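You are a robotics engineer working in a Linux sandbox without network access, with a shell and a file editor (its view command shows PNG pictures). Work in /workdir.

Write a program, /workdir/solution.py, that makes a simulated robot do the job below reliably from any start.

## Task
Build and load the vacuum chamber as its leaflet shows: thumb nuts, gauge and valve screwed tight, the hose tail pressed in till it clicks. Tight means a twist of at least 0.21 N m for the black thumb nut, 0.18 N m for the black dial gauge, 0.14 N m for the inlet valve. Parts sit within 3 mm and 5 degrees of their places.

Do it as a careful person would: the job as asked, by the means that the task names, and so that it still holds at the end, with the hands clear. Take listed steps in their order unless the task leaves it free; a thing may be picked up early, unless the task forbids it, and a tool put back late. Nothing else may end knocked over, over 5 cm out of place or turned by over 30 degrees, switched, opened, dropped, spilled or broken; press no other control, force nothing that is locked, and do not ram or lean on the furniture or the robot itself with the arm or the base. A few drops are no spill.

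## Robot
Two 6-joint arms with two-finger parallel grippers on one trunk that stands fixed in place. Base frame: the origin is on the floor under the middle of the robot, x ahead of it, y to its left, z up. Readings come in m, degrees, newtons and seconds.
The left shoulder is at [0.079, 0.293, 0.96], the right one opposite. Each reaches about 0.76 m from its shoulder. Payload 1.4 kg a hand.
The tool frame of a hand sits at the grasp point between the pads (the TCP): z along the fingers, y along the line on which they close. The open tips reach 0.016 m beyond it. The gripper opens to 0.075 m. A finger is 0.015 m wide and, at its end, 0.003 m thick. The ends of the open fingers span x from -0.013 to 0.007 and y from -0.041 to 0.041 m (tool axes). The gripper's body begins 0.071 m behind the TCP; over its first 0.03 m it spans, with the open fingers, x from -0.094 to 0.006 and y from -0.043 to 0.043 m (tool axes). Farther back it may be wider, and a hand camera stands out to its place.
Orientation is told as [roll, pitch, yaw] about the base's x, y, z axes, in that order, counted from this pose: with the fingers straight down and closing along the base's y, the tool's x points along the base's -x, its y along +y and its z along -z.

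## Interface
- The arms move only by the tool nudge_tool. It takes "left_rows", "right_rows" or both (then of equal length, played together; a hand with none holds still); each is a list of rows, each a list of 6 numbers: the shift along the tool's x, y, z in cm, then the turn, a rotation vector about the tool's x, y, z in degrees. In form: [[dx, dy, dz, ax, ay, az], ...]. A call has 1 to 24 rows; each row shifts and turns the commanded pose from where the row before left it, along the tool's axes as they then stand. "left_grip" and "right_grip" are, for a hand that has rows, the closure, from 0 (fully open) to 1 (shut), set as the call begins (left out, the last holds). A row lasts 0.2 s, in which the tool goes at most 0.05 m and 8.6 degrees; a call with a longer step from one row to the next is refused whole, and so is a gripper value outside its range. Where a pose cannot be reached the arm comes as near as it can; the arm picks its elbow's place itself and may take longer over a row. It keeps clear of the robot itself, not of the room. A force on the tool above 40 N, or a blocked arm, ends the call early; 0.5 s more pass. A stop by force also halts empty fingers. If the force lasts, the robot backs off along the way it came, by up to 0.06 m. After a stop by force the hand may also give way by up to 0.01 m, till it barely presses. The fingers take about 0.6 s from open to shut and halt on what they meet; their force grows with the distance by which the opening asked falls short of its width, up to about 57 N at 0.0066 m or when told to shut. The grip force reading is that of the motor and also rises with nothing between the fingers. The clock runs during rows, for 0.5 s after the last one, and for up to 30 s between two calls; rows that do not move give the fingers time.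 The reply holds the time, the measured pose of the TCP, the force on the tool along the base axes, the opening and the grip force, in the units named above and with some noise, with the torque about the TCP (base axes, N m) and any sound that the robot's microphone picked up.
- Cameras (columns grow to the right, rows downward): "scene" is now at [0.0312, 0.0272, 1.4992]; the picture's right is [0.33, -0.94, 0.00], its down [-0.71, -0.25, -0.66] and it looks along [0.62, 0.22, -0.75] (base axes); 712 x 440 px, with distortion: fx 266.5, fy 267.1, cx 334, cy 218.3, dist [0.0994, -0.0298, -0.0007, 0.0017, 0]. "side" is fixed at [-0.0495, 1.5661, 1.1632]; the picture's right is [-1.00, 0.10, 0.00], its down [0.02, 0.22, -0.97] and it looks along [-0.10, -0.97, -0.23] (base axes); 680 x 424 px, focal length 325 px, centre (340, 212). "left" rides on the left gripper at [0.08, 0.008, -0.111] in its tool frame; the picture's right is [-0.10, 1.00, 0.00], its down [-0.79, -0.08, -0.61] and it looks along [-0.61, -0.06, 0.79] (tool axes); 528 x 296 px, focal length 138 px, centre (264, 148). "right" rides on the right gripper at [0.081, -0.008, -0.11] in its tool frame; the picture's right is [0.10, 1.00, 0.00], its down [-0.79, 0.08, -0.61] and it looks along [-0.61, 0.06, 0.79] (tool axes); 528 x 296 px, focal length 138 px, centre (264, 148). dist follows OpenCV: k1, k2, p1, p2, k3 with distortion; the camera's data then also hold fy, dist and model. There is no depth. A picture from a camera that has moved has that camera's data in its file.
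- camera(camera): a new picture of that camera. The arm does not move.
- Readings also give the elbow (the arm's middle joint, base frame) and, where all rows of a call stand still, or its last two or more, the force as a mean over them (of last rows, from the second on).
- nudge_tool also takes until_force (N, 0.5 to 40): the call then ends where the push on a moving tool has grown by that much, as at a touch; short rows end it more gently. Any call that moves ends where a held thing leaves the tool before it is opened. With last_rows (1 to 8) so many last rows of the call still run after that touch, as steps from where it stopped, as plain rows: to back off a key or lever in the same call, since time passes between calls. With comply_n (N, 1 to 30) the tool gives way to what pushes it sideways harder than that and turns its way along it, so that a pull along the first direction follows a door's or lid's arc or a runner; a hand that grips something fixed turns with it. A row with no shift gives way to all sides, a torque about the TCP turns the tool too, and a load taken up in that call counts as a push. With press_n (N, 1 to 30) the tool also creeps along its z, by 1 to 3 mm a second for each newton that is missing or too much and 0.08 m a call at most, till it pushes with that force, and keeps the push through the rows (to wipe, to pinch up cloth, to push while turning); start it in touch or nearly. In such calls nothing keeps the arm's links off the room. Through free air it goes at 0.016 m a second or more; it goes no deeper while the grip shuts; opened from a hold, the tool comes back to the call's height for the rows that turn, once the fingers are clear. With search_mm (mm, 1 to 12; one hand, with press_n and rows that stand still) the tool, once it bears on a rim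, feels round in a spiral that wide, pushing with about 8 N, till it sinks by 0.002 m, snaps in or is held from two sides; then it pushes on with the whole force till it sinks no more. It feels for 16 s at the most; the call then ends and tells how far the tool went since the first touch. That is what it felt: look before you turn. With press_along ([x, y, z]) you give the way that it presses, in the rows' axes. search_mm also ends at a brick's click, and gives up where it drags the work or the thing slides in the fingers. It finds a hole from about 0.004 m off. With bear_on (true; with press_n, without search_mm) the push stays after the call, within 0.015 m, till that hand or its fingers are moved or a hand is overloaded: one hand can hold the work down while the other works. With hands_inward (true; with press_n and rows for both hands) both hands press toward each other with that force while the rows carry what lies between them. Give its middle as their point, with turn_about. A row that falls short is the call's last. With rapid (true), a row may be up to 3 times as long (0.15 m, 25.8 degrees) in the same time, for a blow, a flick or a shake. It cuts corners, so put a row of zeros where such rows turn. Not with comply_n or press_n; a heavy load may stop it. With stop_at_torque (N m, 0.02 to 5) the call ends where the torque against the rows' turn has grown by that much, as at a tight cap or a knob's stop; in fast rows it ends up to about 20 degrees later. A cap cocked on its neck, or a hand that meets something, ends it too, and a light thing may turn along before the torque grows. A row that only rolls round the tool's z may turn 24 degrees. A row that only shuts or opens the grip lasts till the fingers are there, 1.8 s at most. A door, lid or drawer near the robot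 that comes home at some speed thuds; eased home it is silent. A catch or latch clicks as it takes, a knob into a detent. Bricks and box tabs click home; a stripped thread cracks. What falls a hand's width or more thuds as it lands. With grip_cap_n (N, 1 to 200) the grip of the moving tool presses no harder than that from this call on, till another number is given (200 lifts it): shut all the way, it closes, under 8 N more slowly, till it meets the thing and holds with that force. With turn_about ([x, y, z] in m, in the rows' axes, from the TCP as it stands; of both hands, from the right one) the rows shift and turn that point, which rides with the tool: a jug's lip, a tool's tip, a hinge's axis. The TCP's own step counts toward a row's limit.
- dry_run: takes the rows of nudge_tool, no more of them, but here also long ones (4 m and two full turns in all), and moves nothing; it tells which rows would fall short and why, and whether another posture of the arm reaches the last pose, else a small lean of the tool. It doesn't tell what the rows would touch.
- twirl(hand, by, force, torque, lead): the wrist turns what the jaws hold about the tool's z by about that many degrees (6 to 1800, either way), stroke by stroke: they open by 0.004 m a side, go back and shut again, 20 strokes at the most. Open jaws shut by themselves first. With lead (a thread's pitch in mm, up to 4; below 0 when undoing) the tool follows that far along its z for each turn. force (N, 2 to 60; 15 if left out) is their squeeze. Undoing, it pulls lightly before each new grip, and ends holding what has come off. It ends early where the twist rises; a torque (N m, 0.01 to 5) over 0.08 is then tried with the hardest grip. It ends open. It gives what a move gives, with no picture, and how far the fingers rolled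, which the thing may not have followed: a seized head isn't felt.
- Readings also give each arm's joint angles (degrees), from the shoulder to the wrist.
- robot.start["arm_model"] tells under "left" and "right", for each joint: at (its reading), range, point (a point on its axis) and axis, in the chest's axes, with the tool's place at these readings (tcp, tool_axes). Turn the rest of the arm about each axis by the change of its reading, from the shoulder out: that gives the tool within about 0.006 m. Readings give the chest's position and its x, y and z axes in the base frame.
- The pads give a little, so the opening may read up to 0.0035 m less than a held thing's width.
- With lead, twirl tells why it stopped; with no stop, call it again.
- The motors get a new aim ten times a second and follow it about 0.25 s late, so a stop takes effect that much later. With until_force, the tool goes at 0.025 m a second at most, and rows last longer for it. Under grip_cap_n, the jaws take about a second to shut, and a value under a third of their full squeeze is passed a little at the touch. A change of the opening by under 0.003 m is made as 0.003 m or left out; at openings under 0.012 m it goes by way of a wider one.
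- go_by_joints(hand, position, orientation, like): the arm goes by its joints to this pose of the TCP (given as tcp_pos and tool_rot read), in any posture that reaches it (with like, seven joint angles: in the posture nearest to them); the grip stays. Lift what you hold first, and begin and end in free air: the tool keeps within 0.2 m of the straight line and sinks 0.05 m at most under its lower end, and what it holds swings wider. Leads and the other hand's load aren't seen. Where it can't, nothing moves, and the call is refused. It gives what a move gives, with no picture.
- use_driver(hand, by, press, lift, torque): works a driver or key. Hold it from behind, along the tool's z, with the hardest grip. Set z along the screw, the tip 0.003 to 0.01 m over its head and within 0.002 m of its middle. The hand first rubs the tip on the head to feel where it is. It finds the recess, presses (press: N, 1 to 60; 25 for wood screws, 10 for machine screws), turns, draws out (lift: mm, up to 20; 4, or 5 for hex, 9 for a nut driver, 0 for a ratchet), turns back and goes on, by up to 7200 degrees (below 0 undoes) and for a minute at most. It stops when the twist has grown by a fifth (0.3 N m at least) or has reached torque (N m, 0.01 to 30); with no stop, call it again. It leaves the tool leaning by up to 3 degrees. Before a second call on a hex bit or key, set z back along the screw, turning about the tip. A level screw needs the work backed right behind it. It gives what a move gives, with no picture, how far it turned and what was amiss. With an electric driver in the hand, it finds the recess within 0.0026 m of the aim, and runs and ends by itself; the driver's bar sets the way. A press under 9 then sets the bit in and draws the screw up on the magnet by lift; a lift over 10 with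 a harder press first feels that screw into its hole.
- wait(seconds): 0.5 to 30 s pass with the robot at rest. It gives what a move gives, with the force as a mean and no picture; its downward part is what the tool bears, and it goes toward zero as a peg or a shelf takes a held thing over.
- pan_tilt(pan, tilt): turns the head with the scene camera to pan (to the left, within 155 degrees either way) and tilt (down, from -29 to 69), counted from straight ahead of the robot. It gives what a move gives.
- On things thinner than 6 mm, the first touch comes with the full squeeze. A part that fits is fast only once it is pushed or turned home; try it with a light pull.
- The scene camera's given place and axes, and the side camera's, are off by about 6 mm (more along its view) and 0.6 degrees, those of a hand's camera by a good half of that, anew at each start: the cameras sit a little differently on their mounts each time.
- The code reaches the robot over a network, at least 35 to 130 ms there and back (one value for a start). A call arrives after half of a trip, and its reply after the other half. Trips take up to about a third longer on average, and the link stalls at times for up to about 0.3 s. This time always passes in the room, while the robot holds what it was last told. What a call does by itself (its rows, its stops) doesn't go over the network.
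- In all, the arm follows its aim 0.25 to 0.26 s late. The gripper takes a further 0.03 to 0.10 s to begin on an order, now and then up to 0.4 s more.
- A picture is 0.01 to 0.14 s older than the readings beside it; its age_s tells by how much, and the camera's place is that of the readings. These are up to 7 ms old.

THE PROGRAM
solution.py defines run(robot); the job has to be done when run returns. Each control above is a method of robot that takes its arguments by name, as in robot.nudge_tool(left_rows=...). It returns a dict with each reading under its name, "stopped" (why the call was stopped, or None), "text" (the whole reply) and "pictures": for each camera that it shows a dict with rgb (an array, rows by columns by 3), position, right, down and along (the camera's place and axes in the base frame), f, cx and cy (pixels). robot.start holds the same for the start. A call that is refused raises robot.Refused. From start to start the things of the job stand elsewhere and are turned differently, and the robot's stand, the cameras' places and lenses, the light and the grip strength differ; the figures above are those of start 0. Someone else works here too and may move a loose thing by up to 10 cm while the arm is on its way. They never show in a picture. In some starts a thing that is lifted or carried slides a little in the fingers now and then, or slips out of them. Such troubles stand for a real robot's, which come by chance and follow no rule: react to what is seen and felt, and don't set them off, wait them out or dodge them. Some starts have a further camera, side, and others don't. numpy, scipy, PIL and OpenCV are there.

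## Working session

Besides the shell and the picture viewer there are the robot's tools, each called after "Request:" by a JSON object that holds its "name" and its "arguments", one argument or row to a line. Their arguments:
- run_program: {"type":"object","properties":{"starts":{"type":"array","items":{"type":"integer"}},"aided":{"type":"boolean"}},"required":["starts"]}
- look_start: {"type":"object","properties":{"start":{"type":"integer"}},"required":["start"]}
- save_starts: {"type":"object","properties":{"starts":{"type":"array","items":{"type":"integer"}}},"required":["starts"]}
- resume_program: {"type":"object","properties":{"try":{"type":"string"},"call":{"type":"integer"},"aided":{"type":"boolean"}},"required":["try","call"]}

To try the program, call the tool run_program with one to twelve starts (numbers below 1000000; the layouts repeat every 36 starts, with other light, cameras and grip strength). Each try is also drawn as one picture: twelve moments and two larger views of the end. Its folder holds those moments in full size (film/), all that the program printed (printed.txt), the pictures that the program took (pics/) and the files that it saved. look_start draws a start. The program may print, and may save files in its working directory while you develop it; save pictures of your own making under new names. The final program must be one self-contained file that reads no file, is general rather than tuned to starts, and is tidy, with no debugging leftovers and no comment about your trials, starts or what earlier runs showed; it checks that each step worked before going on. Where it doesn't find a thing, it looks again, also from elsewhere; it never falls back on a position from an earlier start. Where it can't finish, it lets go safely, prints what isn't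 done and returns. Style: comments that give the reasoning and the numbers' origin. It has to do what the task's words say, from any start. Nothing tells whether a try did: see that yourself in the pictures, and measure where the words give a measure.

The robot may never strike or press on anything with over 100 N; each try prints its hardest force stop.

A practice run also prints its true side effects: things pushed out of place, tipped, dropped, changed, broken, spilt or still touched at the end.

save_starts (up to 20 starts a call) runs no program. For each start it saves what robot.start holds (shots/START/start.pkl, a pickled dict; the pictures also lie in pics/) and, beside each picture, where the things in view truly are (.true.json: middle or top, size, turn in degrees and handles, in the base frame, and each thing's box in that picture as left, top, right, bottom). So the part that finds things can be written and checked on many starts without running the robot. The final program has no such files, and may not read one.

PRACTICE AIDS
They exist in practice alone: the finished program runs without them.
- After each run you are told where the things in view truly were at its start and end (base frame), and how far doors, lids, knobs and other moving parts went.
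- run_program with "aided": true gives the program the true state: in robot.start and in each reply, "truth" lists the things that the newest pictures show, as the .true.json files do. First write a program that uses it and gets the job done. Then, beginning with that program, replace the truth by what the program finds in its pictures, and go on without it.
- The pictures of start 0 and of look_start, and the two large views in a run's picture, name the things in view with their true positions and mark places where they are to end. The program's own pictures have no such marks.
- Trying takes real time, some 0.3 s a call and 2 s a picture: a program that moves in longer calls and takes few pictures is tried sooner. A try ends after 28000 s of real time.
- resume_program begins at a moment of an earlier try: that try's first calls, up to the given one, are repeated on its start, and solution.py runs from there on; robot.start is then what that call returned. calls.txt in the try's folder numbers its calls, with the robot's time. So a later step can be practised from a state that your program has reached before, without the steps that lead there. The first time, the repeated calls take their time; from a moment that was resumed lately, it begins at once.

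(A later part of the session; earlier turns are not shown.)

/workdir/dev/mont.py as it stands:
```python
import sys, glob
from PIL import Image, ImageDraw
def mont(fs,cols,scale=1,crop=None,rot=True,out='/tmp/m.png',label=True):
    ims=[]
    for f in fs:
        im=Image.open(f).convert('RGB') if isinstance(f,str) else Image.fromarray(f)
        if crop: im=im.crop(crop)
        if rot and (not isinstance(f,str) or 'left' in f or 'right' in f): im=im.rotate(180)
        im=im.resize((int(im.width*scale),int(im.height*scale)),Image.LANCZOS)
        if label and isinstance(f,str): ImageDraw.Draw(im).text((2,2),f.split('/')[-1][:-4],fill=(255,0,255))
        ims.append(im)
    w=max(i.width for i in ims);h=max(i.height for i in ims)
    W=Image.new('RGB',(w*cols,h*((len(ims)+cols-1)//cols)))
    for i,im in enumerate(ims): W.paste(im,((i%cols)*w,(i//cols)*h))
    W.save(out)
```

```bash
cd /workdir && cat src/i_cell.py src/j_grips.py src/l_arranging.py
```

```text
# ---------------------------------------------------------------------------
# The robot at its table: looking, getting about, and keeping track of the things.
# ---------------------------------------------------------------------------

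# Places for the left hand's camera, mirrored for the right: TCP, then heading, lean and roll in degrees.
# They differ in every joint, so that each joint's offset shows, and stay 7 cm over the rods.
SURVEY = [((0.30, 0.42, 0.99), 5, 10, 0), ((0.47, 0.44, 0.98), -20, 30, 15), ((0.50, 0.22, 0.98), -25, 28, -20),
          ((0.36, 0.22, 0.98), -55, 20, -35), ((0.33, 0.13, 0.99), 10, 20, 25), ((0.45, 0.05, 0.99), -35, 42, 0),
          ((0.27, 0.26, 0.97), -30, 5, 10)]
PARKED = ((0.24, 0.56, 1.06), 55, 25, 0)  # out of the head camera's way
WORKSPACE = (0.15, -0.45), (0.92, 0.72)
HEAD_TURNS = [(4, 55), (22, 50), (-16, 50)]  # pan and tilt; the first shows the whole workspace
COUNTS = {"nut": 3}


class Cell:
    def __init__(self, robot):
        self.link = Link(robot)
        self.arms = [Arm(self.link, side) for side in ("left", "right")]
        self.things, self.gains, self.head_error, self.random = [], {}, np.eye(4), np.random.default_rng(0)
        self.front = self.left_end = None  # the table's edges

    def all(self, kind):
        return [thing for thing in self.things if thing.kind == kind]

    def one(self, kind):
        return self.all(kind)[0]

    def other(self, arm):
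        return self.arms[arm is self.arms[0]]

    def standing(self, but=()):
        return [t for t in self.things if t not in but and all(t is not arm.held for arm in self.arms)]

    # ----- getting about

    def posture(self, arm, place):
        at, *angles = place
        heading, lean, roll = np.array(angles) * DEG * [arm.chain.sign, 1, arm.chain.sign]
        return arm.chain.solve(pose(hand_axes(heading, lean, roll), np.array(at) * [1, arm.chain.sign, 1]))

    def go(self, arm, q, pace=0.03, may_park=True):
        """Go round the things with a wide margin; failing that, with the other arm parked, or with a narrow one."""
        arm.realign()
        for margin in (0.018, 0.018, 0.008) if may_park else (0.018, 0.008):
            path = Space(arm, self.standing(), self.other(arm)).route(arm.q, q, arm.opening, margin)
            if path is not None:
                return arm.follow(arm.timed(path, pace))
            note("  no way", arm.side, margin)  #dev
            if may_park:
                self.park(self.other(arm))
        raise Failed(f"no clear way for the {arm.side} arm")

    def park(self, arm):
        q = self.posture(arm, PARKED)
        if norm(q - arm.q) > 10 * DEG:
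            self.go(arm, q, 0.035, False)

    def make_room(self, arm, postures):
        """Park the other arm if it stands near these postures."""
        other = self.other(arm)
        if Space(other, [], arm, postures).clearance(other.q, other.opening) < 0.012:
            self.park(other)

    # ----- looking

    def look(self, arm=None):
        """A picture from a hand's camera, or else from the head's."""
        if arm:
            view = arm.look()
        else:
            view = View(self.link.call("camera", camera="scene")["pictures"]["scene"])
            view.T = view.T @ self.head_error
        view.balance(self.gains.get(arm.side if arm else "scene", np.ones(3)))
        view.hands = [(hand_solids(a.opening, a.chain.sign), a.tool) for a in self.arms if a is not arm]
        return view

    def look_over(self, turn_number=0):
        for arm in self.arms:
            if not arm.held:
                self.park(arm)
        pan, tilt = HEAD_TURNS[turn_number]
        self.link.call("pan_tilt", pan=pan, tilt=tilt)
        return self.look()

    def lookouts(self):
        """Ever new pictures of the table: from the head, then from the hands."""
        for turn_number in range(len(HEAD_TURNS)):
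            yield self.look_over(turn_number)
        for arm in self.arms:
            if not arm.held:
                for place in SURVEY[1:6:2]:
                    self.go(arm, self.posture(arm, place), 0.035)
                    yield self.look(arm)

    def locate(self, thing):
        """Find a part that has been moved or has fallen."""
        known = [t for t in self.standing([thing]) if t.solids]
        for view in self.lookouts():
            for fit in search([view], thing.kind, *WORKSPACE, known):
                note("  located", thing.kind, fmt(fit.T), fit.match)  #dev
                thing.T = fit.T
                return
        raise Failed(f"the {thing.kind} is not to be found")

    def hiding(self, *but):
        """The things that may stand between a camera and a part."""
        for arm in self.arms:
            if arm.held:
                arm.held.T = arm.part
        return [(t.solids, t.T) for t in self.things if t not in but and t.solids
                and any(norm(t.T[:2, 3] - b.T[:2, 3]) < 0.2 for b in but)]

    def fit(self, views, thing, spread, T=None, reaches=(4, 3, 2, 1.5, 1.5), start=None):
        return Fit(views, thing.solids, thing.T if T is None else T, spread, self.hiding(thing), reaches, start)

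    def sight(self, view, thing, T, doubt, rise):
        """The best fit of a resting part that may lie up to `doubt` beside T, and `rise` mm over or under it."""
        starts, outline = [T], Outline(view, thing.solids, T, self.hiding(thing))
        if len(outline.at) > 5:
            starts.insert(0, shifted(T, outline.best_slide(T, doubt)[0]))
        spread = level_spread(T, (5, 5, rise, 0.4, 0.4, 5))
        return max((self.fit([view], thing, spread, T, (3, 3, 2, 1.5, 1.5)) for T in starts), key=lambda fit: fit.match)

    def set_pose(self, thing, T):
        """Take over a part's place and yaw, for it and all that is built on it or lies on it."""
        change = flat(*T[:2, 3], 0, yaw_of(T @ inverse(thing.T))) @ inverse(flat(*thing.T[:2, 3]))
        for other in self.things:
            if other is thing or {"base": other.fitted, "tray": other.on_tray}.get(thing.kind):
                other.T = change @ other.T

    def anchored(self, view, main):
        """Correct a view's pose so that it shows the base or the tray as known; returns the correction."""
        anchors = [main] + [t for t in self.things if (t.on_tray if main.kind == "tray" else t.fitted and t.kind == "lid")]
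        solids = [solid.moved(inverse(main.T) @ t.T) for t in anchors for solid in t.solids]
        start, others, fits = inverse(view.arm.corrections.get(main.kind, np.eye(4))) @ main.T, self.hiding(*anchors), []
        for reaches in ((5, 4, 3, 2, 1.5, 1.5), (3, 2, 1.5, 1.5)):
            fits.append(Fit([view], solids, main.T, (3, 3, 3, 0.5, 0.5, 0.5), others, reaches, start))
            start = pose(main.T[:3, :3], fits[0].T[:3, 3])  # the shiny rods can hold a fit at a wrong turn
        fit = max(fits, key=lambda fit: fit.match)
        correction = view.arm.corrections[main.kind] = main.T @ inverse(fit.T) if fit.match > 0.3 else np.eye(4)
        note("    anchor", view.arm.side, (fit.T[:3, 3] - main.T[:3, 3]) * 1000, turn_vector(fit.T @ inverse(main.T)) / DEG, fit.match, fit.seen)  #dev
        if fit.match < 0.25 and fit.seen > 0.3:
            raise Failed(f"the {main.kind} is not where it was")
        view.T = correction @ view.T
        return correction

    def watch(self, arm, points, camera, postures=None):
        """Put a hand's camera where it sees these points well, across the line of sight of another camera,
        and clear of the other arm in its postures. Tells whether it got there."""
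        worker, middle, count = self.other(arm), points.mean(0), 6000
        around_z, up, far, aside, lean, roll = self.random.uniform(
            [-180 * DEG, 10 * DEG, 0.10, -60 * DEG, 20 * DEG, -25 * DEG],
            [180 * DEG, 50 * DEG, 0.32, 60 * DEG, 85 * DEG, 25 * DEG], (count, 6)).T
        poses = np.tile(np.eye(4), (count, 1, 1))
        poses[:, :3, :3] = about(2, around_z + np.pi + aside) @ about(1, -lean) @ about(2, roll) @ FINGERS_DOWN
        poses[:, :3, 3] = (middle + far[:, None] * (about(2, around_z) @ about(1, -up))[..., 0]
                           - poses[:, :3, :3] @ arm.mount[:3, 3])
        q = np.vstack([arm.q, arm.chain.solve(poses)])
        stay = np.arange(len(q)) == 0
        able = arm.room(q) > 3 * DEG
        q, stay = q[able], stay[able]
        cameras = arm.chain.tool(q) @ arm.mount
        seen = (points - cameras[:, None, :3, 3]) @ cameras[:, :3, :3]
        slopes = seen[..., :2] / np.maximum(seen[..., 2:], 0.01)
        # The picture spans slopes of 1.9 by 1.07; its own fingers fill the half with y over 0.
        inside = (np.abs(slopes[..., 0]) < 1.7) & (slopes[..., 1] > -0.98) & (slopes[..., 1] < -0.08)
        sight, other_sight = (unit(middle - T[..., :3, 3]) for T in (cameras, camera))
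        merit = inside.mean(1) ** 2 * norm(np.cross(sight, other_sight)) / (norm(seen.mean(1)) + 0.05) * (1 + 0.3 * stay)
        some = np.argsort(-merit)[:500]
        some = some[Space(arm, self.standing(), worker, postures).clearance(q[some], arm.opening) > 0.015][:80]
        tool = worker.tool if postures is None else worker.chain.tool(postures[0])
        hiding = [(hand_solids(worker.opening, worker.chain.sign), tool)] + [
            (t.solids, t.T) for t in self.standing() if t.kind in ("base", "lid", "gauge", "valve", "blank", "sinker")
            and norm(t.T[:2, 3] - middle[:2]) < 0.25]
        for k in some:
            merit[k] *= unhidden(points, cameras[k, :3, 3], hiding).mean()
        for k in sorted(some, key=lambda k: -merit[k])[:5]:
            try:
                note("  watch", merit[k], stay[k], (cameras[k, :3, 3] - middle) * 1000)  #dev
                if not stay[k]:
                    self.go(arm, q[k], may_park=False)
                return bool(merit[k] > 0.3)
            except Failed:
                continue
        return False

    # ----- the first look round

    def survey(self):
        # Until the things are found, all up to the rods' height counts as taken.
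        self.things = [Thing("unknown", np.eye(4), [box((170, 900), (-900, 900), (700, 915))])]
        views = [self.look_over()]
        for arm in self.arms:
            for place in SURVEY:
                self.go(arm, self.posture(arm, place), 0.035)
                views.append(self.look(arm))
            self.park(arm)
        for arm in (None, *self.arms):
            own = [view for view in views if view.arm is arm]
            gains = wood_gains(own, grid(np.arange(0.36, 0.66, 0.01), np.arange(-0.1, 0.5, 0.01), TABLE))
            self.gains[arm.side if arm else "scene"] = gains
            for view in own:
                view.balance(gains)
        calibration = Calibration(self.arms, views)
        self.head_error = calibration.head_error
        self.find_parts(views)
        level = [thing for thing in self.things if thing.kind not in ("tube", "tray")]
        calibration.level(level, [TABLE + PAINT[thing.kind][0] * MM for thing in level])
        self.head_error = calibration.head_error
        for thing in self.things:
            T = flat(*thing.T[:2, 3], TABLE + PAINT[thing.kind][0] * MM, yaw_of(thing.T))
            thing.T = Fit(nearest_views(views, T), thing.solids, T, (6, 6, 0.3, 0.05, 0.05, 3), self.hiding(thing),
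                          reaches=(5, 4, 3, 2, 1.5, 1.5)).T
        tray, gasket = self.one("tray"), self.one("black gasket")
        self.things += [*tray_parts(tray), Thing("battens", flat(*gasket.T[:2, 3], TABLE)), Thing("clutter", tray.T)]
        self.front, self.left_end = table_edges(views[0])
        self.survey_views = views  #dev

    def find_parts(self, views):
        found = []
        for kind in PAINT:
            count = COUNTS.get(kind, 1)
            known = found + [part for tray in found if tray.kind == "tray" for part in tray_parts(tray)]
            fits = search(views, kind, *WORKSPACE, known, count)
            for turn_number in range(1, len(HEAD_TURNS)):
                if len(fits) < count:
                    fits = search([self.look_over(turn_number)] + views[1:], kind, *WORKSPACE, known, count)
            for view in views[1:]:
                if len(fits) < count:
                    fits += search([view] + [v for v in views if v is not view], kind, *WORKSPACE,
                                   known + [Thing(kind, fit.T) for fit in fits], count - len(fits))
            if len(fits) < count:
                raise Failed(f"the {kind} was not found")
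            found += [Thing(kind, fit.T) for fit in fits]
        self.things = found


# ---------------------------------------------------------------------------
# Grips. The fingers always close level; the hand may lean about that line, which
# lengthens its reach. About 20 degrees suits the slant of the fingertips best.
# ---------------------------------------------------------------------------

PAD = np.array([(x, 0, z) for z in np.arange(-15, 16.1, 0.5) for x in np.arange(-9, 6.1, 0.5)
                if x > -6 - 1.1 * (16 - z)]) * MM
LEANS = np.array([0, 6, 12, 18, 24, 30, 36, 42, 47, 52]) * DEG
BOTH_WAYS = (0, 180)

# kind: [(where on the part, directions of closing, width there, height of the fingertips and of the
#         top of the faces they grip, how much worse this grip is than the best)], in mm and degrees
PINCHES = {
    "base": [(45 * np.array([np.cos(a * DEG), np.sin(a * DEG)]), (a, a + 180), 2.6, 14.5, 25.6, 0)
             for a in range(0, 360, 10)],
    "black gasket": [((54.2, 0), BOTH_WAYS, 11.3, tip, 4, cost) for tip, cost in ((-1.5, 0), (0.9, 3))],
    "red gasket": [((53.3, 0), BOTH_WAYS, 13, 2, 10, 0)],
    "tube": [((51.4, 0), BOTH_WAYS, 5.2, 88, 110, 0)],
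    "cradle": [((x, 0), (90,), 30, 10, 20, (x / 20) ** 2) for x in (-31, -20, 0, 20, 31)] + [
        ((x, 0), (0,), 2.4, 15.5, 20, 5) for x in (-36.3, 36.3)],
    "blank": [((0, 0), (0,), 20, 58, 80, 0), ((0, 0), (0,), 20, 66, 80, 1)],
    "sinker": [((0, 0), (90,), 30, 3, 12, 0)] + [((0, 0), range(0, 180, 15), 13, 14, 24, 1)],
    "lid": [(at, range(30, 360, 60), 26, 8, 16, 0) for at in PORTS.values()],
    "washer": [((0, 0), (0,), 22, -3.5, 2, 0), ((0, 0), (0,), 22, 0.9, 2.9, 8)],
    "nut": [((0, 0), (0,), 30, 3, 15, 0)],
    "ring": [((0, 0), (0,), 20, -1.5, 3, 0), ((0, 0), (0,), 20, 0.9, 3.9, 8)],
    "valve": [((0, 0), range(0, 360, 20), 19, 31.5, 43.7, 0)],
    "gauge": [((0, 0), (90, 270), 22, 40, 62, 0)],
    "tail": [((0, 0), (0,), 8, 10.5, 30, 0)],
}
SIDE_ROOM, SEAT_ROOM = 8 * MM, 4 * MM  # between each open finger and the part: to take it, and to let it go


class Grip:
    """The tool's pose T in a part's axes, with the pads' touching part centred on `at`."""

    def __init__(self, at, across, lean, width, tip, top, cost=0.0):
        R = hand_axes(across - np.pi / 2, lean)
        pad = PAD @ R.T
        height = tip * MM - pad[:, 2].min()
        touching = pad[pad[:, 2] + height < top * MM].mean(0)
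        self.T = pose(R, np.r_[np.array(at) * MM - touching[:2], height])
        self.lean, self.width, self.tip = lean, width * MM, tip * MM
        self.cost, self.rough = cost + abs(lean - 20 * DEG) / (30 * DEG), False


def grips_for(kind):
    return [Grip(at, across * DEG, lean, *rest) for at, directions, *rest in PINCHES[kind]
            for across in directions for lean in LEANS]


def upright_ways(arm, poses, rise):
    """Joint angles (..., 5, 6) along the straight way up from tool poses."""
    poses = np.repeat(poses[..., None, :, :], 5, -3)
    poses[..., 2, 3] += rise * np.array([0, 0.2, 0.45, 0.7, 1])
    return arm.chain.solve(poses)


def way_costs(space, poses, rise, opening):
    """How poor each tool pose is, with the way up from it: inf if it is unreachable or in something."""
    q = upright_ways(space.arm, poses, rise)
    room = space.arm.room(q).min(-1)
    costs = np.full(room.shape, np.inf)
    able = np.argwhere(room > 1.5 * DEG)
    for first in range(0, len(able), 100):
        some = tuple(able[first:first + 100].T)
        crowding = space.crowding(q[some], opening).max(-1)
        # The wrist's sideways joint is best near its middle: there its small steps move the tip level.
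        sideways = (q[some][:, 0, 4] - 90 * DEG) / (35 * DEG)
        costs[some] = np.where(crowding < 12, crowding + 8 * DEG / room[some] + sideways ** 2, np.inf)
    return costs


def overhangs(things):
    """The room under the fitted lid: a hand can't come down into it."""
    rim = SHAPES["lid"][0][0].corners / MM
    return [Thing("overhang", t.T, [Prism(rim, (-130, 0))]) for t in things if t.kind == "lid" and t.fitted]


class Plan:
    """Which arm takes a part with which grip, and the part's turn about its own axis at each end."""

    def __init__(self, cost, arm=None, grip=None, yaws=None):
        self.cost, self.arm, self.grip, self.yaws = cost, arm, grip, yaws


def best_plan(arms, thing, ends, grips=None):
    """`ends` are (part's pose, the turns allowed there, rise, room beside the fingers, things around)."""
    grips = grips or grips_for(thing.kind)
    best = Plan(np.inf)
    for arm, width in itertools.product(arms, {grip.width for grip in grips}):
        some = [grip for grip in grips if grip.width == width]
        costs, chosen = np.array([grip.cost for grip in some]), []
        for T, yaws, rise, side_room, things in ends:
            live = costs < best.cost
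            poses = np.array([T @ flat(yaw=yaw) for yaw in yaws]) @ np.array([grip.T for grip in some])[:, None]
            each = np.full(poses.shape[:2], np.inf)
            each[live] = way_costs(Space(arm, things + overhangs(things)), poses[live], rise, width + 2 * side_room)
            costs, chosen = costs + each.min(1), chosen + [np.asarray(yaws)[each.argmin(1)]]
        if costs.min() < best.cost:
            best = Plan(costs.min(), arm, some[costs.argmin()], [yaws[costs.argmin()] for yaws in chosen])
    return best


# ---------------------------------------------------------------------------
# Arranging the table. The arms can circle a screw only within about 0.52 m of their
# shoulders, so the base is drawn near first, and parts in its way are set aside.
# ---------------------------------------------------------------------------

BASE_RADIUS = 88 * MM
BOTHER = {"nut": 1.0, "cradle": 1.0, "sinker": 1.0, "tube": 3.0}  # of setting a part aside; the rest stay put


def segment_distance(points, start, ends):
    """The least level distance of any of the points from each way from `start` to one of `ends`."""
    ways, points = (ends - start)[:, None, :2], (points - start)[:, :2]
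    share = np.clip(np.sum(points * ways, -1) / (np.sum(ways * ways, -1) + 1e-12), 0, 1)
    return norm(points - share[..., None] * ways).min(1)


def reach_to(arm, points):
    return norm(points[..., :2] - arm.chain.root[:2])


def cheapest(places, costs, apart):
    """Costs and places, the cheapest first, no two nearer than `apart`."""
    costs = costs.copy()
    while costs.min() < np.inf:
        place = places[costs.argmin()]
        yield costs.min(), place
        costs[norm(places - place) < apart] = np.inf


class Arranging(Handling):
    def free_spots(self, thing, arms, reserved):
        """Places on the table for a part, roomy and handy for these arms, best first."""
        size = norm(thing.corners[:, :2]).max()
        spots = grid(np.arange(self.front + size + 0.01, 0.68, 0.01), np.arange(-0.3, self.left_end - size, 0.01), TABLE)
        room = np.min([t.shadow_distance(spots) - 0.2 * t.bounds[1][2]
                       for t in self.standing([thing]) + reserved], 0) - size
        cost = (0.02 / np.clip(room, 1e-6, 0.05)) ** 2 + norm(spots - thing.T[:3, 3]) / 0.25
        cost += np.max([(np.abs(reach_to(arm, spots) - 0.38) / 0.17) ** 3 for arm in arms], 0)
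        return (flat(*spot) for _, spot in cheapest(spots, np.where(room > 6 * MM, cost, np.inf), 0.04))

    def put_down(self, arm, T):
        way = upright_ways(arm, T @ inverse(arm.in_hand), LIFT)
        self.make_room(arm, way)
        self.go(arm, way[-1], 0.02)
        arm.move(arm.hover(arm.in_hand, T, 8 * MM))
        arm.swing_to(arm.in_hand[:3, 3], T[2, 3] + 3 * MM)
        arm.dip(arm.in_hand[:3, 3], T[2, 3] - 4 * MM)
        self.let_go(arm, shifted(T, (arm.part - T)[:3, 3] * [1, 1, 0]), LIFT + 10 * MM, SIDE_ROOM)

    def set_aside(self, thing, reserved=(), onward=()):
        """Move a loose part to a free place, from where it is easy to take on to the `onward` end."""
        here, moves = self.on_table(thing), []
        arm = best_plan(self.arms, thing, [here]).arm
        if not arm:
            raise Failed(f"neither hand can take the {thing.kind}")
        arms = [arm] + [best_plan(self.arms, thing, [end]).arm or arm for end in onward]
        for spot in itertools.islice(self.free_spots(thing, arms, list(reserved)), 6):
            for yaw in np.arange(0, 360 / (thing.symmetry or 360), 30) * DEG:
                there = self.on_table(thing, spot @ flat(yaw=yaw))
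                plan = best_plan([arm], thing, [here, there])
                if plan.arm:
                    moves.append((plan.cost + best_plan(self.arms, thing, [there, *onward]).cost, plan, there[0]))
            cost, plan, T = min(moves, key=lambda move: move[0], default=(np.inf, None, None))
            if cost < np.inf:
                note("ASIDE", thing.kind, arm.side, plan.cost, plan.grip.lean / DEG, fmt(thing.T), fmt(T))  #dev
                self.take(plan, thing)
                return self.put_down(arm, T @ flat(yaw=plan.yaws[1]))
        raise Failed(f"no free place for the {thing.kind}")

    def gap_to_base(self, thing, sites):
        """How near the base comes to a thing on its way to each site."""
        return segment_distance(apply(thing.T, thing.corners), self.one("base").T[:3, 3], sites) - BASE_RADIUS

    def sites(self):
        """Places for the base with their costs, the cheapest first."""
        base = self.one("base")
        start = base.T[:3, 3]
        sites = np.vstack([start, grid(np.arange(self.front + 0.095, 0.6, 0.01), np.arange(-0.02, 0.22, 0.01), TABLE)])
        rods = sites[:, None] - start + apply(base.T, np.insert(RODS, 2, 0, axis=1) * MM)
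        left, right = (reach_to(arm, rods) for arm in self.arms)
        # One arm has to circle each rod; the right one has to reach the middle with the tray's parts.
        cost = (np.maximum(np.minimum(left, right).max(1) - 0.47, 0) / 0.035) ** 2
        cost += (np.maximum(right.mean(1) - 0.53, 0) / 0.045) ** 2
        drag = 1 + norm(sites - start) / 0.15
        for thing in self.standing([base]):
            gap = self.gap_to_base(thing, sites)
            drag[gap < min(12 * MM, gap[0] - 1 * MM)] += BOTHER.get(thing.kind, np.inf)
        return cheapest(sites, cost + np.r_[0, drag[1:]], 0.025)

    def clear_way(self, site):
        """Set aside what lies in the base's way, and what would be hard to take once the chamber stands at the site."""
        base = self.one("base")
        reserved = [Thing("base", shifted(base.T, share * (site - base.T[:3, 3]))) for share in (0.25, 0.5, 0.75, 1)]
        chamber = Thing("chamber", flat(*site), [Round(86, (0, ROD_TOP))])
        for thing in sorted((t for t in self.things if t.kind in BOTHER), key=lambda t: t.T[0, 3]):
            gap = self.gap_to_base(thing, np.array([base.T[:3, 3], site]))
            now, then = (best_plan(self.arms, thing, [(*self.on_table(thing)[:4], around_it)]).cost
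                         for around_it in (self.standing(), self.standing([base]) + [reserved[-1], chamber]))
            if gap[1] < min(12 * MM, gap[0] - 1 * MM) or then > now + 3:
                self.persist(thing, lambda: self.set_aside(thing, reserved))

    def drag_base(self, site):
        """Slide the base by the wall of its spigot; it is too heavy to lift, and moves at about 15 N."""
        base, side_room, rise = self.one("base"), 5 * MM, 40 * MM
        way = site - base.T[:3, 3]
        stages, grips = [shifted(base.T, share * way) for share in np.linspace(0, 1, 6)], grips_for("base")
        for grip in grips:  # a pull that misses the middle twists the grip
            grip.cost += norm(np.cross(unit(way), base.T[:3, :3] @ grip.T[:3, 3] * [1, 1, 0])) / 0.025
        plan = best_plan(self.arms, base, [(T, [0], rise, side_room, self.standing([base]) + [Thing("base", T)])
                                           for T in stages], grips)
        if not plan.arm:
            raise Failed("no way to draw the base near")
        note("DRAG", plan.arm.side, plan.cost, plan.grip.lean / DEG, way * 1000, base.T[:3, :3] @ plan.grip.T[:3, 3] * 1000)  #dev
        self.reach_for(plan, base, rise, side_room)
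        self.close_on(plan.arm, base, plan.grip)
        try:
            self.pull(plan.arm, base, site - base.T[:3, 3])
        finally:
            plan.arm.rest(3)
            plan.arm.grip(plan.grip.width + 2 * side_room)
            plan.arm.rise(rise)
        self.find_again(base, plan.arm)

    def pull(self, arm, thing, way):
        """Go `way` in short stretches; the force is raised while the hand lags, and eased while it leads."""
        start, in_hand = arm.tool, inverse(arm.tool) @ thing.T
        middle, count = apply(in_hand, 20 * MM * EZ), int(norm(way) / 0.015) + 1
        last, push = np.zeros(6), np.r_[13 * unit(way), 0, 0, 0]
        for k in range(count):
            here, there = (shifted(start, way * share / count) for share in (k, k + 1))
            arm.follow(arm.timed(arm.line(there, here), 0.004), push=[last, push], at=middle)
            self.set_pose(thing, arm.tool @ in_hand)
            lag, twist = apply(there, middle) - apply(arm.tool, middle), turn_vector(there @ inverse(arm.tool))[2]
            note("    pull", push, lag * 1000, twist / DEG, arm.opening * 1000)  #dev
            last, push = push, push + np.r_[250 * lag[:2], 0, 0, 0, 5 * twist]
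            if norm(push[:2]) > 28 or arm.opening < 1 * MM:
                raise Failed(f"the {thing.kind} does not follow the hand")

    def measure_base(self):
        """Fit the base anew from both hands: all that follows is measured against it."""
        base, views = self.one("base"), []
        for arm in self.arms:
            out = unit((base.T[:3, 3] - arm.chain.root) * [1, 1, 0])
            axes = hand_axes(np.arctan2(out[1], out[0]), 35 * DEG)
            q = arm.chain.solve(pose(axes, base.T[:3, 3] - 0.07 * out + 0.21 * EZ))
            if arm.room(q) > 2 * DEG:
                self.make_room(arm, q[None])
                self.go(arm, q)
                views.append(self.look(arm))
        fit = self.fit(views, base, (6, 6, 1, 0.3, 0.3, 3), reaches=(5, 4, 3, 2, 1.5, 1.5))
        note("BASE", fmt(base.T), fmt(fit.T), fit.match)  #dev
        if fit.match < 0.35:
            raise Failed("the base is not where it was")
        self.set_pose(base, fit.T)
```

```bash
cd /workdir && cat src/g_finding.py src/h_planning.py; cat dev/mock.py dev/full.py dev/t10.py dev/tail.py
```

```text
# ---------------------------------------------------------------------------
# Finding parts: colours tell roughly where one lies, its edges then tell exactly.
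# Every camera is balanced so that the table's wood has one colour. The others are given
# against that, as logarithms: brightness, red over green, blue over the other two.
# ---------------------------------------------------------------------------

WOOD = np.array([135.0, 120.0, 82.0])
COLOURS = {  # mean and spread, measured on the parts
    "wood": ((-0.04, 0, 0), (0.18, 0.045, 0.06)),
    "pale": ((0.36, 0.03, -0.08), (0.12, 0.05, 0.08)),
    "haze": ((0.03, -0.11, 0.15), (0.18, 0.045, 0.06)),
    "grey": ((0.08, -0.17, 0.29), (0.22, 0.06, 0.08)),
    "white": ((0.6, -0.11, 0.3), (0.18, 0.06, 0.08)),
    "black": ((-1.0, -0.1, 0.27), (0.3, 0.12, 0.18)),
    "blue": ((-0.27, -0.41, 0.84), (0.3, 0.16, 0.22)),
    "red": ((-0.3, 0.65, -0.39), (0.25, 0.22, 0.22)),
    "brass": ((-0.15, 0, -0.35), (0.35, 0.08, 0.18)),
}


def around(radius, z, at=(0, 0), count=12):
    a = 2 * np.pi * np.arange(count) / count
    return np.column_stack([at[0] + radius * np.cos(a), at[1] + radius * np.sin(a), 0 * a + z])


def grid(xs, ys, z):
    return np.stack(np.meshgrid(xs, ys, z), -1).reshape(-1, 3).astype(float)


def beside(colours, x, y, z):
    """One group of points for each side of a rectangle."""
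    return ([(colours, grid((-0.6 * x, 0, 0.6 * x), (side * y,), z)) for side in (1, -1)]
            + [(colours, grid((-x, x), (-0.3 * y, 0, 0.3 * y), z))])


# kind: (height of its foot over the table, [(colours, points in mm)]); a "-" before colours means "not".
# The first group is the same whichever way the part is turned.
PAINT = {
    "base": (0, [("blue", np.vstack([around(80, 12, count=18), around(62, 12)])), ("-blue", around(99, 6, count=18))]),
    "tray": (0, [("pale", around(20, 18)), ("pale", grid(np.arange(-130, 140, 33), (-18, 22), 18)),
                 ("-pale", np.vstack([grid(np.arange(-120, 140, 40), (-42,), 0), grid((-156, 162), (-10, 20), 9)])),
                 ("-wood pale", np.vstack([around(7, 27, at, 6) for at in PEGS]))]),
    "lid": (12, [("grey", around(5, 6, count=4)),
                 ("grey", np.vstack([grid((-12, 0, 12), (30, 45), 6), grid((-40, -20, 0, 20, 40), (-33, -46), 6)])),
                 ("-grey white", np.vstack([around(12, 16, at, 6) for at in PORTS.values()])),
                 ("-grey", np.array([(0, -74, 6), (-62, 45, 6), (62, 45, 6), (-76, 0, 6), (76, 0, 6)])),
                 ("grey", np.array([(0.85 * x, 0.85 * y, 6) for x, y in RODS]))]),
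    "red gasket": (0, [("red", around(54, 8, count=20)), ("-red", np.vstack([around(36, 5), around(72, 5)]))]),
    "black gasket": (12, [("black", around(54, 3, count=20)), ("-black", around(38, 3)), ("-black", around(70, 3))]),
    "cradle": (0, [("white grey", around(10, 20)), ("white grey", grid((-32, -16, 16, 32), (-11, 0, 11), 20)),
                   ("-white", grid(POCKETS, (0,), 20)), *beside("white", 36, 13, 20)[::2],
                   *beside("-white grey", 52, 30, 10)]),
    "sinker": (0, [("grey", around(11, 12)), ("grey", grid((-32, -18, 18, 32), (-9, 0, 9), 12)),
                   *beside("-grey white", 49, 26, 6)]),
    "tube": (0, [("haze grey", np.vstack([around(42, z) for z in (10, 55, 100)])),
                 ("-haze grey", around(130, 55)), ("-haze grey", grid((0,), (-66, 66), (30, 55, 80)))]),
    "nut": (0, [("black", around(9, 13, count=8)), ("-black", around(26, 7)), ("wood haze", around(26, 7))]),
}


def wood_gains(views, table):
    """Gains that give the table its standard colour; most of these points show bare wood."""
    seen = [sample(view.rgb, pixels)[view.usable(pixels)] for view in views for pixels in [view.project(table)]]
    return WOOD / np.maximum(np.median(np.vstack(seen), 0), 10)


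def colour_shares(view):
    """For each colour a picture of how surely a pixel has it."""
    r, g, b = np.log((cv2.GaussianBlur(view.balanced, (0, 0), 0.6) + 3) / (WOOD + 3)).transpose(2, 0, 1)
    colour = np.dstack([(r + g + b) / 3, r - g, b - (r + g) / 2])
    odds = {name: np.exp(-0.5 * np.sum(((colour - mean) / spread) ** 2, -1))
            for name, (mean, spread) in COLOURS.items()}
    total = sum(odds.values()) + 0.003
    return {name: odd / total for name, odd in odds.items()}


def paint_score(view, paint, places, yaw):
    """How well the colours round each place suit the part: 0 to 1."""
    score = np.ones(len(places))
    for colours, points in paint:
        live = np.flatnonzero(score > 0.15)
        pixels = view.project(places[live, None] + apply(flat(yaw=yaw), points * MM))
        usable = view.usable(pixels)
        u, v = np.moveaxis(np.round(pixels).astype(int) * usable[..., None], -1, 0)
        share = sum(view.shares[name][v, u] for name in colours.lstrip("-").split())
        share = 1 - share if colours[0] == "-" else share
        score[live] *= np.sum(share * usable, 1) / np.maximum(usable.sum(1), 0.6 * len(points))
    return score * (score > 0.15)


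def candidates(view, kind, low, high, known, count):
    """The likeliest poses of a part on the table between two corners, best first, with their scores."""
    foot, paint = PAINT[kind]
    view.shares = view.shares or colour_shares(view)
    size, symmetry = max(norm(points[:, :2]).max() for _, points in paint) * MM, SHAPES[kind][1]
    step = np.clip(size / 15, 3 * MM, 6 * MM)
    places = grid(np.arange(low[0], high[0], step), np.arange(low[1], high[1], step), TABLE + foot * MM)
    places = places[paint_score(view, paint[:1], places, 0) > 0.3]
    for thing in known:
        places = places[thing.shadow_distance(places) > 8 * MM]
    yaws = np.arange(0, 2 * np.pi / symmetry, 1.5 * step / size) if symmetry and kind != "base" else [0.0]
    scores = np.array([paint_score(view, paint, places, yaw) for yaw in yaws])
    best, found = scores.max(0), []
    while len(found) < count and best.any():
        k = best.argmax()
        found.append((flat(*places[k], yaws[scores[:, k].argmax()]), best[k]))
        best = np.where(norm(places - places[k]) < max(0.025, 0.3 * size), 0, best)
    return found


def search(views, kind, low, high, known, count=1):
    """Fits of up to `count` parts of a kind, sought by colour in the first view and checked in all."""
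    solids, found = SHAPES[kind][0], []
    others = [(thing.solids, thing.T) for thing in known]
    for T, score in candidates(views[0], kind, low, high, known, count + 2):
        if len(found) >= count and score < 0.6 * found[count - 1][0]:
            break
        if kind == "base":  # its colour is the same all round; the rods and rails tell its turn
            T = max((Fit(views[:1], solids, T @ flat(yaw=yaw * DEG), (5, 5, 0.5, 0.1, 0.1, 5), reaches=(3, 2))
                     for yaw in range(0, 360, 10)), key=lambda fit: fit.match).T
        fit = Fit(views[:1], solids, T, (8, 8, 0.5, 0.1, 0.1, 6), others, reaches=(4, 3, 2, 1.5))
        if len(views) > 1:
            fit = Fit(nearest_views(views, T), solids, T, (8, 8, 5, 1, 1, 6), others,
                      reaches=(6, 4, 3, 2, 1.5, 1.5), start=fit.T)
        found = sorted(found + [(score * min(fit.match / 0.5, 1), fit)], key=lambda f: -f[0])
    return [fit for merit, fit in found[:count] if merit > 0.15]


def nearest_views(views, T, count=6):
    """The first view, and the nearest others that show a place."""
    showing = [view for view in views[1:] if view.usable(view.project(T[:3, 3] + 0.01 * EZ))]
    return views[:1] + sorted(showing, key=lambda view: norm(view.T[:3, 3] - T[:3, 3]))[:count]


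def table_edges(view):
    """The x of the table's front edge and the y of its left end: where the wood's colour ends."""
    view.shares = view.shares or colour_shares(view)
    xs, ys = np.arange(0.1, 0.6, 4 * MM), np.arange(-0.3, 0.9, 4 * MM)
    pixels = view.project(grid(xs, ys, TABLE)).reshape(len(ys), len(xs), 2)
    wood = (sample(view.shares["wood"] + view.shares["pale"], pixels) > 0.7) & view.usable(pixels)
    front = np.argmax(wood[ys < 0.35].mean(0) > 0.55)
    return xs[front], ys[np.flatnonzero(wood[:, front + 2:].mean(1) > 0.5)[-1]]


# ---------------------------------------------------------------------------
# Keeping clear. An arm is a cloud of balls (x, y, z, radius); the robot itself keeps
# clear only of its own body.
# ---------------------------------------------------------------------------

def finger_balls():
    """One finger with its pad at y = 0: a wedge, narrow at the tip. Rows: z, back edge's x, thickness."""
    balls = []
    for z, back, thick in ((14, -6, 3), (10.5, -9.5, 3.4), (6, -13.5, 4), (0, -19, 4.8), (-8, -26, 6), (-17, -34, 9),
                           (-28, -45, 14), (-42, -60, 20), (-57, -94, 26)):
        r = thick / 2
        count = int((FINGER_FRONT - back - thick) / max(1.7 * r, 4)) + 2
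        balls += [(x, r, z, r) for x in np.linspace(back + r, FINGER_FRONT - r, count)]
    return np.array(balls)


FINGER_BALLS = finger_balls()


def hand_balls(sign, opening):
    fingers = FINGER_BALLS + [0, opening / MM / 2, 0, 0]
    plate = [(x, y, -80, 14) for x in np.linspace(-82, -6, 5) for y in (-31, -10.5, 10.5, 31)]
    motor = [(-44, 0, z, 31) for z in (-110, -135, -160, -185)] + [(-82, 0, -102, 14)]
    camera = [(x, sign * x / 10, -120, 7) for x in range(-10, 75, 10)] + [(87, 8.5 * sign, -119, 17)]
    return np.vstack([fingers, fingers * [1, -1, 1, 1], plate, motor, camera]) * MM


def arm_balls(arm, q, opening):
    """Middles (..., n, 3) and radii for joint angles q: the links, the hand, then what it holds."""
    T, points, axes = arm.chain.frames(q)
    hand = hand_balls(arm.chain.sign, opening)
    if arm.held:
        hand = np.vstack([hand, np.insert(apply(arm.in_hand, arm.held.corners), 3, 0, axis=1)])
    shoulder, elbow, knuckle, wrist = (points[..., k, :] for k in (1, 2, 3, 4))
    out = arm.chain.sign * axes[..., 4, :]
    links = [wrist + 0.06 * out, knuckle + 0.04 * out] + [
        a + share * (b - a) for a, b in ((knuckle, elbow), (elbow, shoulder)) for share in (0, 0.2, 0.4, 0.6)]
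    middles = np.concatenate([np.stack(links, -2),
                              hand[:, :3] @ np.swapaxes(T[..., :3, :3], -1, -2) + T[..., None, :3, 3]], -2)
    return middles, np.r_[np.full(len(links), 0.045), hand[:, 3]]


LINK_BALLS = 10
TRUNK = [box((-100, 172), (-440, 440), (770, 880)), Round(50, (865, 1600))]  # with the margin that the robot keeps


class Space:
    """What one arm has to keep clear of: the table, the trunk, the things, and the other arm in some postures."""

    def __init__(self, arm, things, other=None, postures=None):
        self.arm, self.things, self.other = arm, list(things) + [Thing("trunk", np.eye(4), TRUNK)], None
        if other:
            middles, radii = arm_balls(other, np.array([other.q] if postures is None else postures), other.opening)
            kept = (radii > 4 * MM) | (np.arange(len(radii)) % 4 == 0)
            self.other = middles[:, kept].reshape(-1, 3), np.tile(radii[kept], len(middles))

    def gaps(self, q, opening, far=0.03):
        """Each ball's gap to the nearest obstacle, up to `far`."""
        middles, radii = arm_balls(self.arm, q, opening)
        points, radii = middles.reshape(-1, 3), np.broadcast_to(radii, middles.shape[:-1]).ravel()
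        gap = np.minimum(points[:, 2] - TABLE - radii, far)
        for thing in self.things:
            reach = apply(thing.T, thing.corners)
            near = np.all((points > reach.min(0) - (far + radii)[:, None])
                          & (points < reach.max(0) + (far + radii)[:, None]), 1)
            if near.any():
                gap[near] = np.minimum(gap[near], thing.distance(points[near], far + radii[near]) - radii[near])
        if self.other:
            near = (((radii > 4 * MM) | (np.arange(len(radii)) % middles.shape[-2] % 4 == 0))
                    & np.all((points > self.other[0].min(0) - 0.15) & (points < self.other[0].max(0) + 0.15), 1))
            # The robot's own guard bends a move that brings the arms within a few centimetres.
            between = (cdist(points[near], self.other[0]) - self.other[1]).min(1) - radii[near] - 0.025
            gap[near] = np.minimum(gap[near], between)
        return gap.reshape(middles.shape[:-1])

    def clearance(self, q, opening):
        return self.gaps(q, opening).min(-1)

    def crowding(self, q, opening):
        """0 with room all round; grows as the links, the fingertips or the rest of the hand come near things."""
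        hand = hand_balls(self.arm.chain.sign, opening)
        back = np.r_[np.full(LINK_BALLS, 0.3), norm(hand[:, [0, 2]] - [0, 0.015])]
        gaps = self.gaps(q, opening)[..., :len(back)]
        share = np.clip(gaps / np.minimum(2 * MM + 0.11 * back, 0.025), 0.01, 1)
        return sum(1 / share[..., (back >= low) & (back < high)].min(-1) - 1
                   for low, high in ((0, 0.02), (0.02, 0.06), (0.06, 0.29), (0.29, 1)))

    def leg(self, a, b):
        count = int(np.abs((b - a) * [0.6, 0.6, 0.5, 0.3, 0.2, 0.15]).sum() / 0.015) + 2
        return np.linspace(a, b, count)

    def route(self, start, goal, opening, margin):
        """Joint angles from start to goal with `margin` all round; near its ends, with what these have."""
        ends = self.chain_points(np.array([start, goal]))
        at_ends = self.gaps(np.array([start, goal]), opening) - 1.5 * MM

        def clear(a, b):
            path = self.leg(a, b)
            gone = norm(self.chain_points(path)[:, None] - ends).max(-1)
            wanted = np.minimum((at_ends + 0.15 * gone[..., None]).min(1), margin)
            return np.all(self.gaps(path, opening) >= wanted)

        def taut(corners):
            for _ in range(24):  # cut corners, so that a load is carried no higher than it has to be
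                k, (back, on) = random.integers(1, len(corners) - 1), random.uniform(0.15, 1, 2)
                cut = [corners[k] + share * (corners[k + way] - corners[k]) for way, share in ((-1, back), (1, on))]
                if clear(*cut):
                    corners[k:k + 1] = cut
            return np.vstack([self.leg(a, b) for a, b in zip(corners, corners[1:])])

        if clear(start, goal):
            return self.leg(start, goal)
        random = np.random.default_rng(0)
        trees = [[start]], [[goal]]
        for attempt in range(240):
            tree, other = trees[attempt % 2], trees[1 - attempt % 2]
            branch = tree[0] if attempt < 40 else tree[random.integers(len(tree))]
            via = self.higher(branch[-1], other[0][0], random)
            if via is not None and clear(branch[-1], via):
                tree.append(branch + [via])
                for far_branch in sorted(other, key=lambda b: len(b) + norm(b[-1] - via))[:4]:
                    if clear(via, far_branch[-1]):
                        return taut((tree[-1] + far_branch[::-1])[::1 - 2 * (attempt % 2)])
        return None

    def chain_points(self, q):
        T = self.arm.chain.tool(q)
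        return np.stack([T[..., :3, 3], T[..., :3, :3] @ np.array([0.087, 0, -0.119]) + T[..., :3, 3]], -2)

    def higher(self, q, toward, random):
        """A random posture above q; the hand tips outward where it has to, to get that high."""
        chain = self.arm.chain
        if random.random() < 0.4:
            q = q + random.uniform(0, 0.6) * (toward - q) + random.normal(0, 8 * DEG, 6)
        T = chain.tool(q)
        out = unit((T[:3, 3] - chain.root) * [1, 1, 0])
        by = random.uniform(0.03, 0.2) * (EZ + np.r_[random.normal(0, 0.25, 2), 0] * (random.random() < 0.5))
        by -= random.uniform(0, 0.12) * out * (random.random() < 0.3)
        for tip in np.arange(0, 50, 10) * DEG:
            via = chain.solve(pose(turn(tip * np.cross(out, EZ)) @ T[:3, :3], T[:3, 3] + by))
            if self.arm.room(via) > 2 * DEG:
                return via
        return None
"""kinematic smoke test: python dev/mock.py START [dev/tX.py]"""
exec(open('/workdir/dev/lib.py').read())
import time
S=int(sys.argv[1]); st=pickle.load(open(f'/workdir/shots/{S}/start.pkl','rb')); N=[0,0]
class Robot:
    class Refused(Exception): pass
    start=st
    def __init__(s):
        s.r=dict(st); s.q={h:np.array(st[h+'_joint angles'])[JOINTS]*DEG for h in('left','right')}; s.cmd={h:Chain(h).tool(s.q[h]) for h in s.q}; s.turns=0
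    def out(s,**k): N[0]+=1; return {**s.r,'stopped':None,'text':'','pictures':st['pictures'],**k}
    def nudge_tool(s,**a):
        text=''
        for h in s.q:
            if h+'_rows' not in a: continue
            ch=Chain(h); assert 1<=len(a[h+'_rows'])<=24; N[1]+=len(a[h+'_rows'])*.2+.7
            for r in np.array(a[h+'_rows']):
                assert np.isfinite(r).all() and norm(r[:3])<=5*(3 if a.get('rapid') else 1) and norm(r[3:])<=8.6*(3 if a.get('rapid') else 1)
                s.cmd[h]=s.cmd[h]@nudged(np.r_[r[:3]/100,r[3:]*DEG]); aim=ch.solve(s.cmd[h]); s.q[h]=np.clip(s.q[h],aim-TRAIL,aim+TRAIL)
            T=ch.tool(s.q[h]); j=np.zeros(7); j[JOINTS]=s.q[h]/DEG; g=a[h+'_grip']
            s.r.update({h+'_joint angles':list(j),h+'_tcp_pos':list(T[:3,3]),h+'_tool_rot':list(Rotation.from_matrix(T[:3,:3]@FINGERS_DOWN).as_euler('xyz',degrees=True)),h+'_opening':WIDTH[0] if g>.99 else (1-g)*.075})
            s.turns+=1; s.r[h+'_moment']=[0,0,.4 if s.turns%7>4 else .05]
        return s.out(heard='snap' if s.turns%9==0 else None)
    def camera(s,camera): return s.out()
    def pan_tilt(s,**k): return s.out()
    def wait(s,**k): return s.out()
    def go_by_joints(s,hand,**k): s.cmd[hand]=Chain(hand).tool(s.q[hand]); return s.out()
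WIDTH=[0]
class Fit:
    def __init__(s,views,solids,T,*a,**k): s.T,s.match,s.seen=T,.9,.9
_co=Handling.close_on
def close_on(s,arm,t,g): WIDTH[0]=g.width; _co(s,arm,t,g)
Handling.close_on=close_on
_bc=Screwing.best_crank
def best_crank(s,t,*a): k=_bc(s,t,*a); WIDTH[0]=k.grip.width; return k
Screwing.best_crank=best_crank
Outline.best_slide=lambda s,T,r:(np.zeros(3),1)
def survey(s):
    c=load_state('fake',S); s.things,s.front,s.left_end=c.things,c.front,c.left_end
    for a in s.arms: s.park(a)
Cell.survey=survey
def save_log(): pass
_note=note
def note(*a):
    if '-v' in sys.argv or (str(a[0])+' .').split()[0] in('GAVE','FAILED','Traceback','wall','DRAG','ASIDE','no'): _note(N[0],*a)
for a in sys.argv[2:]:
    if a.endswith('.py'): exec(open(a).read())
run(Robot()); print('calls',N[0],'sim s',round(N[1]))
_run=run
def _t(robot):
    _run(robot); LOG.append(dict(name='camera',n=CALLS[0]+1,args=dict(camera='scene'),reply=_slim(robot.camera(camera='scene')),wall=time.time()-T0))
run=guarded(_t)
def _t(robot):
    c=Job(robot); c.survey(); checkpoint(c,'survey'); base=c.one('base')
    c.clear_way=lambda site:[c.persist(t,lambda:c.set_aside(t,[Thing('base',shifted(base.T,k*(site-base.T[:3,3]))) for k in(.25,.5,.75,1)])) for t in c.things if t.kind in BOTHER for g in [c.gap_to_base(t,np.array([base.T[:3,3],site]))] if g[1]<min(.012,g[0]-.001)]
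    c.persist(base,c.bring_base_near,2); checkpoint(c,'base'); c.link.heard=lambda *a:False
    for k,kind in enumerate(['washer']*3+['nut']*3):
        t=next(t for t in c.all(kind) if not t.fitted)
        try:
            c.persist(t,lambda:c.install(t),2 if kind=='nut' else 1)
            if k==5: t.slack=3.2*MM; c.screw(t,False)
        except Failed as e:
            note('GAVE UP',e)
            for a in c.arms:
                if a.held: a.held=None; a.grip(.05); a.rise(.04)
            t.fitted=True
    c.look_over(); checkpoint(c,'end')
run=guarded(_t)
import pickle, time, traceback, base64, zlib, io
np.set_printoptions(precision=2,suppress=True,linewidth=200)
LOG=[]; NOTES=[]; STATE=None; CALLS=[0]; T0=time.time()
def _slim(r):
    r={k:v for k,v in r.items() if k not in('arm_model',) and not (k=='text' and len(LOG)==0)}
    if r.get('pictures'): r['pictures']={c:{k:v for k,v in p.items() if k!='rgb'} for c,p in r['pictures'].items()}
    return r
def _call(self,name,**arguments):
    if not LOG: LOG.append(dict(name='start',n=CALLS[0],args={},reply=_slim(self.robot.start)))
    try: reply=getattr(self.robot,name)(**arguments)
    except self.robot.Refused as refusal:
        CALLS[0]+=1; note('REFUSED',name,str(refusal)[:200]); raise Failed(f"{name} was refused: {refusal}") from None
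    CALLS[0]+=1; LOG.append(dict(name=name,n=CALLS[0],args=arguments,reply=_slim(reply),wall=time.time()-T0))
    extra=[l for l in reply.get('text','').split('\n') if l and not l.startswith(('clock','left_','right_','chest','head','left joints','right joints'))]
    if extra and name!='camera': note('   ~',' | '.join(extra)[:400])
    self.readings.update(reply); self.sounds+=str(reply.get('heard') or ''); return reply
Link.call=_call
def note(*a):
    NOTES.append(f'{CALLS[0]:4d} '+' '.join(f'{x:.2f}' if isinstance(x,float) else str(x) for x in a))
    with open('notes.txt','a') as f: f.write(NOTES[-1]+'\n')
def save_log(): pickle.dump(LOG,open('log.pkl','wb'))
def guarded(f):
    def run(robot):
        try: f(robot)
        except Exception: note(traceback.format_exc()); print(traceback.format_exc()[-700:])
        finally: note('wall',time.time()-T0,'cpu',time.process_time()); save_log()
    return run
ARM_DEFAULTS={"grasp":None,"corrections":{},"astray":False}
def dump(cell):
    d={k:v for k,v in cell.__dict__.items() if k not in('link','arms','things','survey_views') and isinstance(v,(int,float,str,list,dict,tuple,np.ndarray,type(None)))}
    ix=lambda t: None if t is None else cell.things.index(t)
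    return dict(cell=d,n=CALLS[0],readings=_slim(cell.link.readings),things=[{k:v for k,v in t.__dict__.items() if k not in('solids','body','corners','bounds','symmetry')} for t in cell.things],
        arms=[{**{k:v for k,v in a.__dict__.items() if k not in('link','chain','as_read','held','grasp')},'root':a.chain.root,'held':ix(a.held),'grasp':getattr(a,'grasp',None) and a.grasp.__dict__} for a in cell.arms])
def checkpoint(cell,label=''):
    pickle.dump(dump(cell),open(f'state_{CALLS[0]}.pkl','wb')); note('CHECKPOINT',label,'wall',round(time.time()-T0),'clock',cell.link.readings.get('clock')); save_log()
def undump(cls,robot,d):
    cell=cls.__new__(cls); cell.__dict__.update(d['cell']); cell.link=Link(robot); cell.link.readings={**d['readings'],**cell.link.readings}; CALLS[0]=d['n']; cell.things=[]; cell.arms=[]; cell.random=np.random.default_rng(0)
    for t in d['things']: cell.things.append(Thing(t['kind'],t['T'])); cell.things[-1].__dict__.update(t)
    for a in d['arms']:
        a=dict(a); arm=Arm.__new__(Arm); arm.link=cell.link; arm.chain=Chain(a['side']); arm.as_read=Chain(a['side']); arm.chain.root=a.pop('root'); arm.__dict__.update(copy.deepcopy(ARM_DEFAULTS)); arm.__dict__.update(a)
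        arm.held=None if a['held'] is None else cell.things[a['held']]
        if a['grasp']: arm.grasp=Grip.__new__(Grip); arm.grasp.__dict__.update(a['grasp'])
        cell.arms.append(arm)
    return cell
def restore(cls,robot):
    return undump(cls,robot,pickle.loads(zlib.decompress(base64.b64decode(STATE)))) if STATE else None
def fmt(T): return f'{np.round(T[:3,3]*1000,1)} yaw {yaw_of(T)/DEG:.1f} tilt {tilt_of(T)/DEG:.1f}'
```

```bash
cd /workdir && timeout 500 python dev/mock.py 6 dev/full.py -v > /tmp/mock.txt 2>&1; grep -n "" notes.txt 2>/dev/null | tail -3; tail -5 /tmp/mock.txt; sed -n 1,25p dev/lib.py | cut -c1-220
```

```text
265 FAILED the cradle does not go into its seat
Stopped: the cradle does not go into its seat. Not done: cradle, blank, blank, blank, sinker, tube, red gasket, lid, washer, washer, washer, nut, nut, nut, ring, ring, valve, gauge, tail.
270       sank -4.85 -0.00 [0.02 1.45]
279 wall 43.46 cpu 46.06
calls 279 sim s 495
"""dev: loads src/*.py into one namespace and adds offline helpers"""
import glob, pickle, sys, os, json
sys.path.insert(0,'/workdir/dev')
for _f in sorted(glob.glob('/workdir/src/*.py')): exec(compile(open(_f).read(),_f,'exec'))
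from mont import mont
np.set_printoptions(precision=3,suppress=True,linewidth=170)
def read_tool(s,h): return pose(Rotation.from_euler('xyz',s[h+'_tool_rot'],degrees=True).as_matrix()@FINGERS_DOWN,s[h+'_tcp_pos'])
def draw(v,items,scale=3,boxsize=None,centre=None,masked=True,rot=False,col=(255,0,255)):
    im=cv2.resize(v.rgb,None,fx=scale,fy=scale,interpolation=cv2.INTER_CUBIC); U=[np.zeros((0,2))]
    for m,T in items:
        o=Outline(v,m,T,[i for i in items if i[0] is not m and not isinstance(i[0][0],Wire)],masked); U.append(o.at)
        for u in (o.at+.5)*scale-.5: cv2.circle(im,(int(round(u[0])),int(round(u[1]))),0 if scale<4 else 1,col,-1)
    if boxsize is not None:
        U=np.vstack(U); c=v.project(np.array(centre)) if centre is not None else (U.min(0)+U.max(0))/2 if len(U) else v.middle
        bw,bh=(boxsize,boxsize) if np.isscalar(boxsize) else boxsize
        x0=int(np.clip(c[0]*scale-bw/2,0,im.shape[1]-bw)); y0=int(np.clip(c[1]*scale-bh/2,0,im.shape[0]-bh)); im=im[y0:y0+bh,x0:x0+bw]
    return np.ascontiguousarray(im[::-1,::-1] if rot else im)
def shape_fit(views,poses,make,P,free,reach=1.5,iters=4,spread=(1,1,1,.2,.2,.2),masked=True,others=(),quiet=False):
    """shape parameters (mm) and one pose per view, each held toward its start"""
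    P0=list(poses); W=np.diag(1/(np.array(spread)*np.repeat([MM,DEG],3))**2)
    for it in range(iters):
        nf=len(free); H=np.zeros((nf,nf)); bb=np.zeros(nf); st=[]; ss=0;sw=0
        for v,To,Tp in zip(views,poses,P0):
            mk=(lambda P: make(P,v)) if make.__code__.co_argcount==2 else make
            o=Outline(v,mk(P),To,others,masked); eye=inverse(o.to_camera)[:3,3]; Js=[]
```

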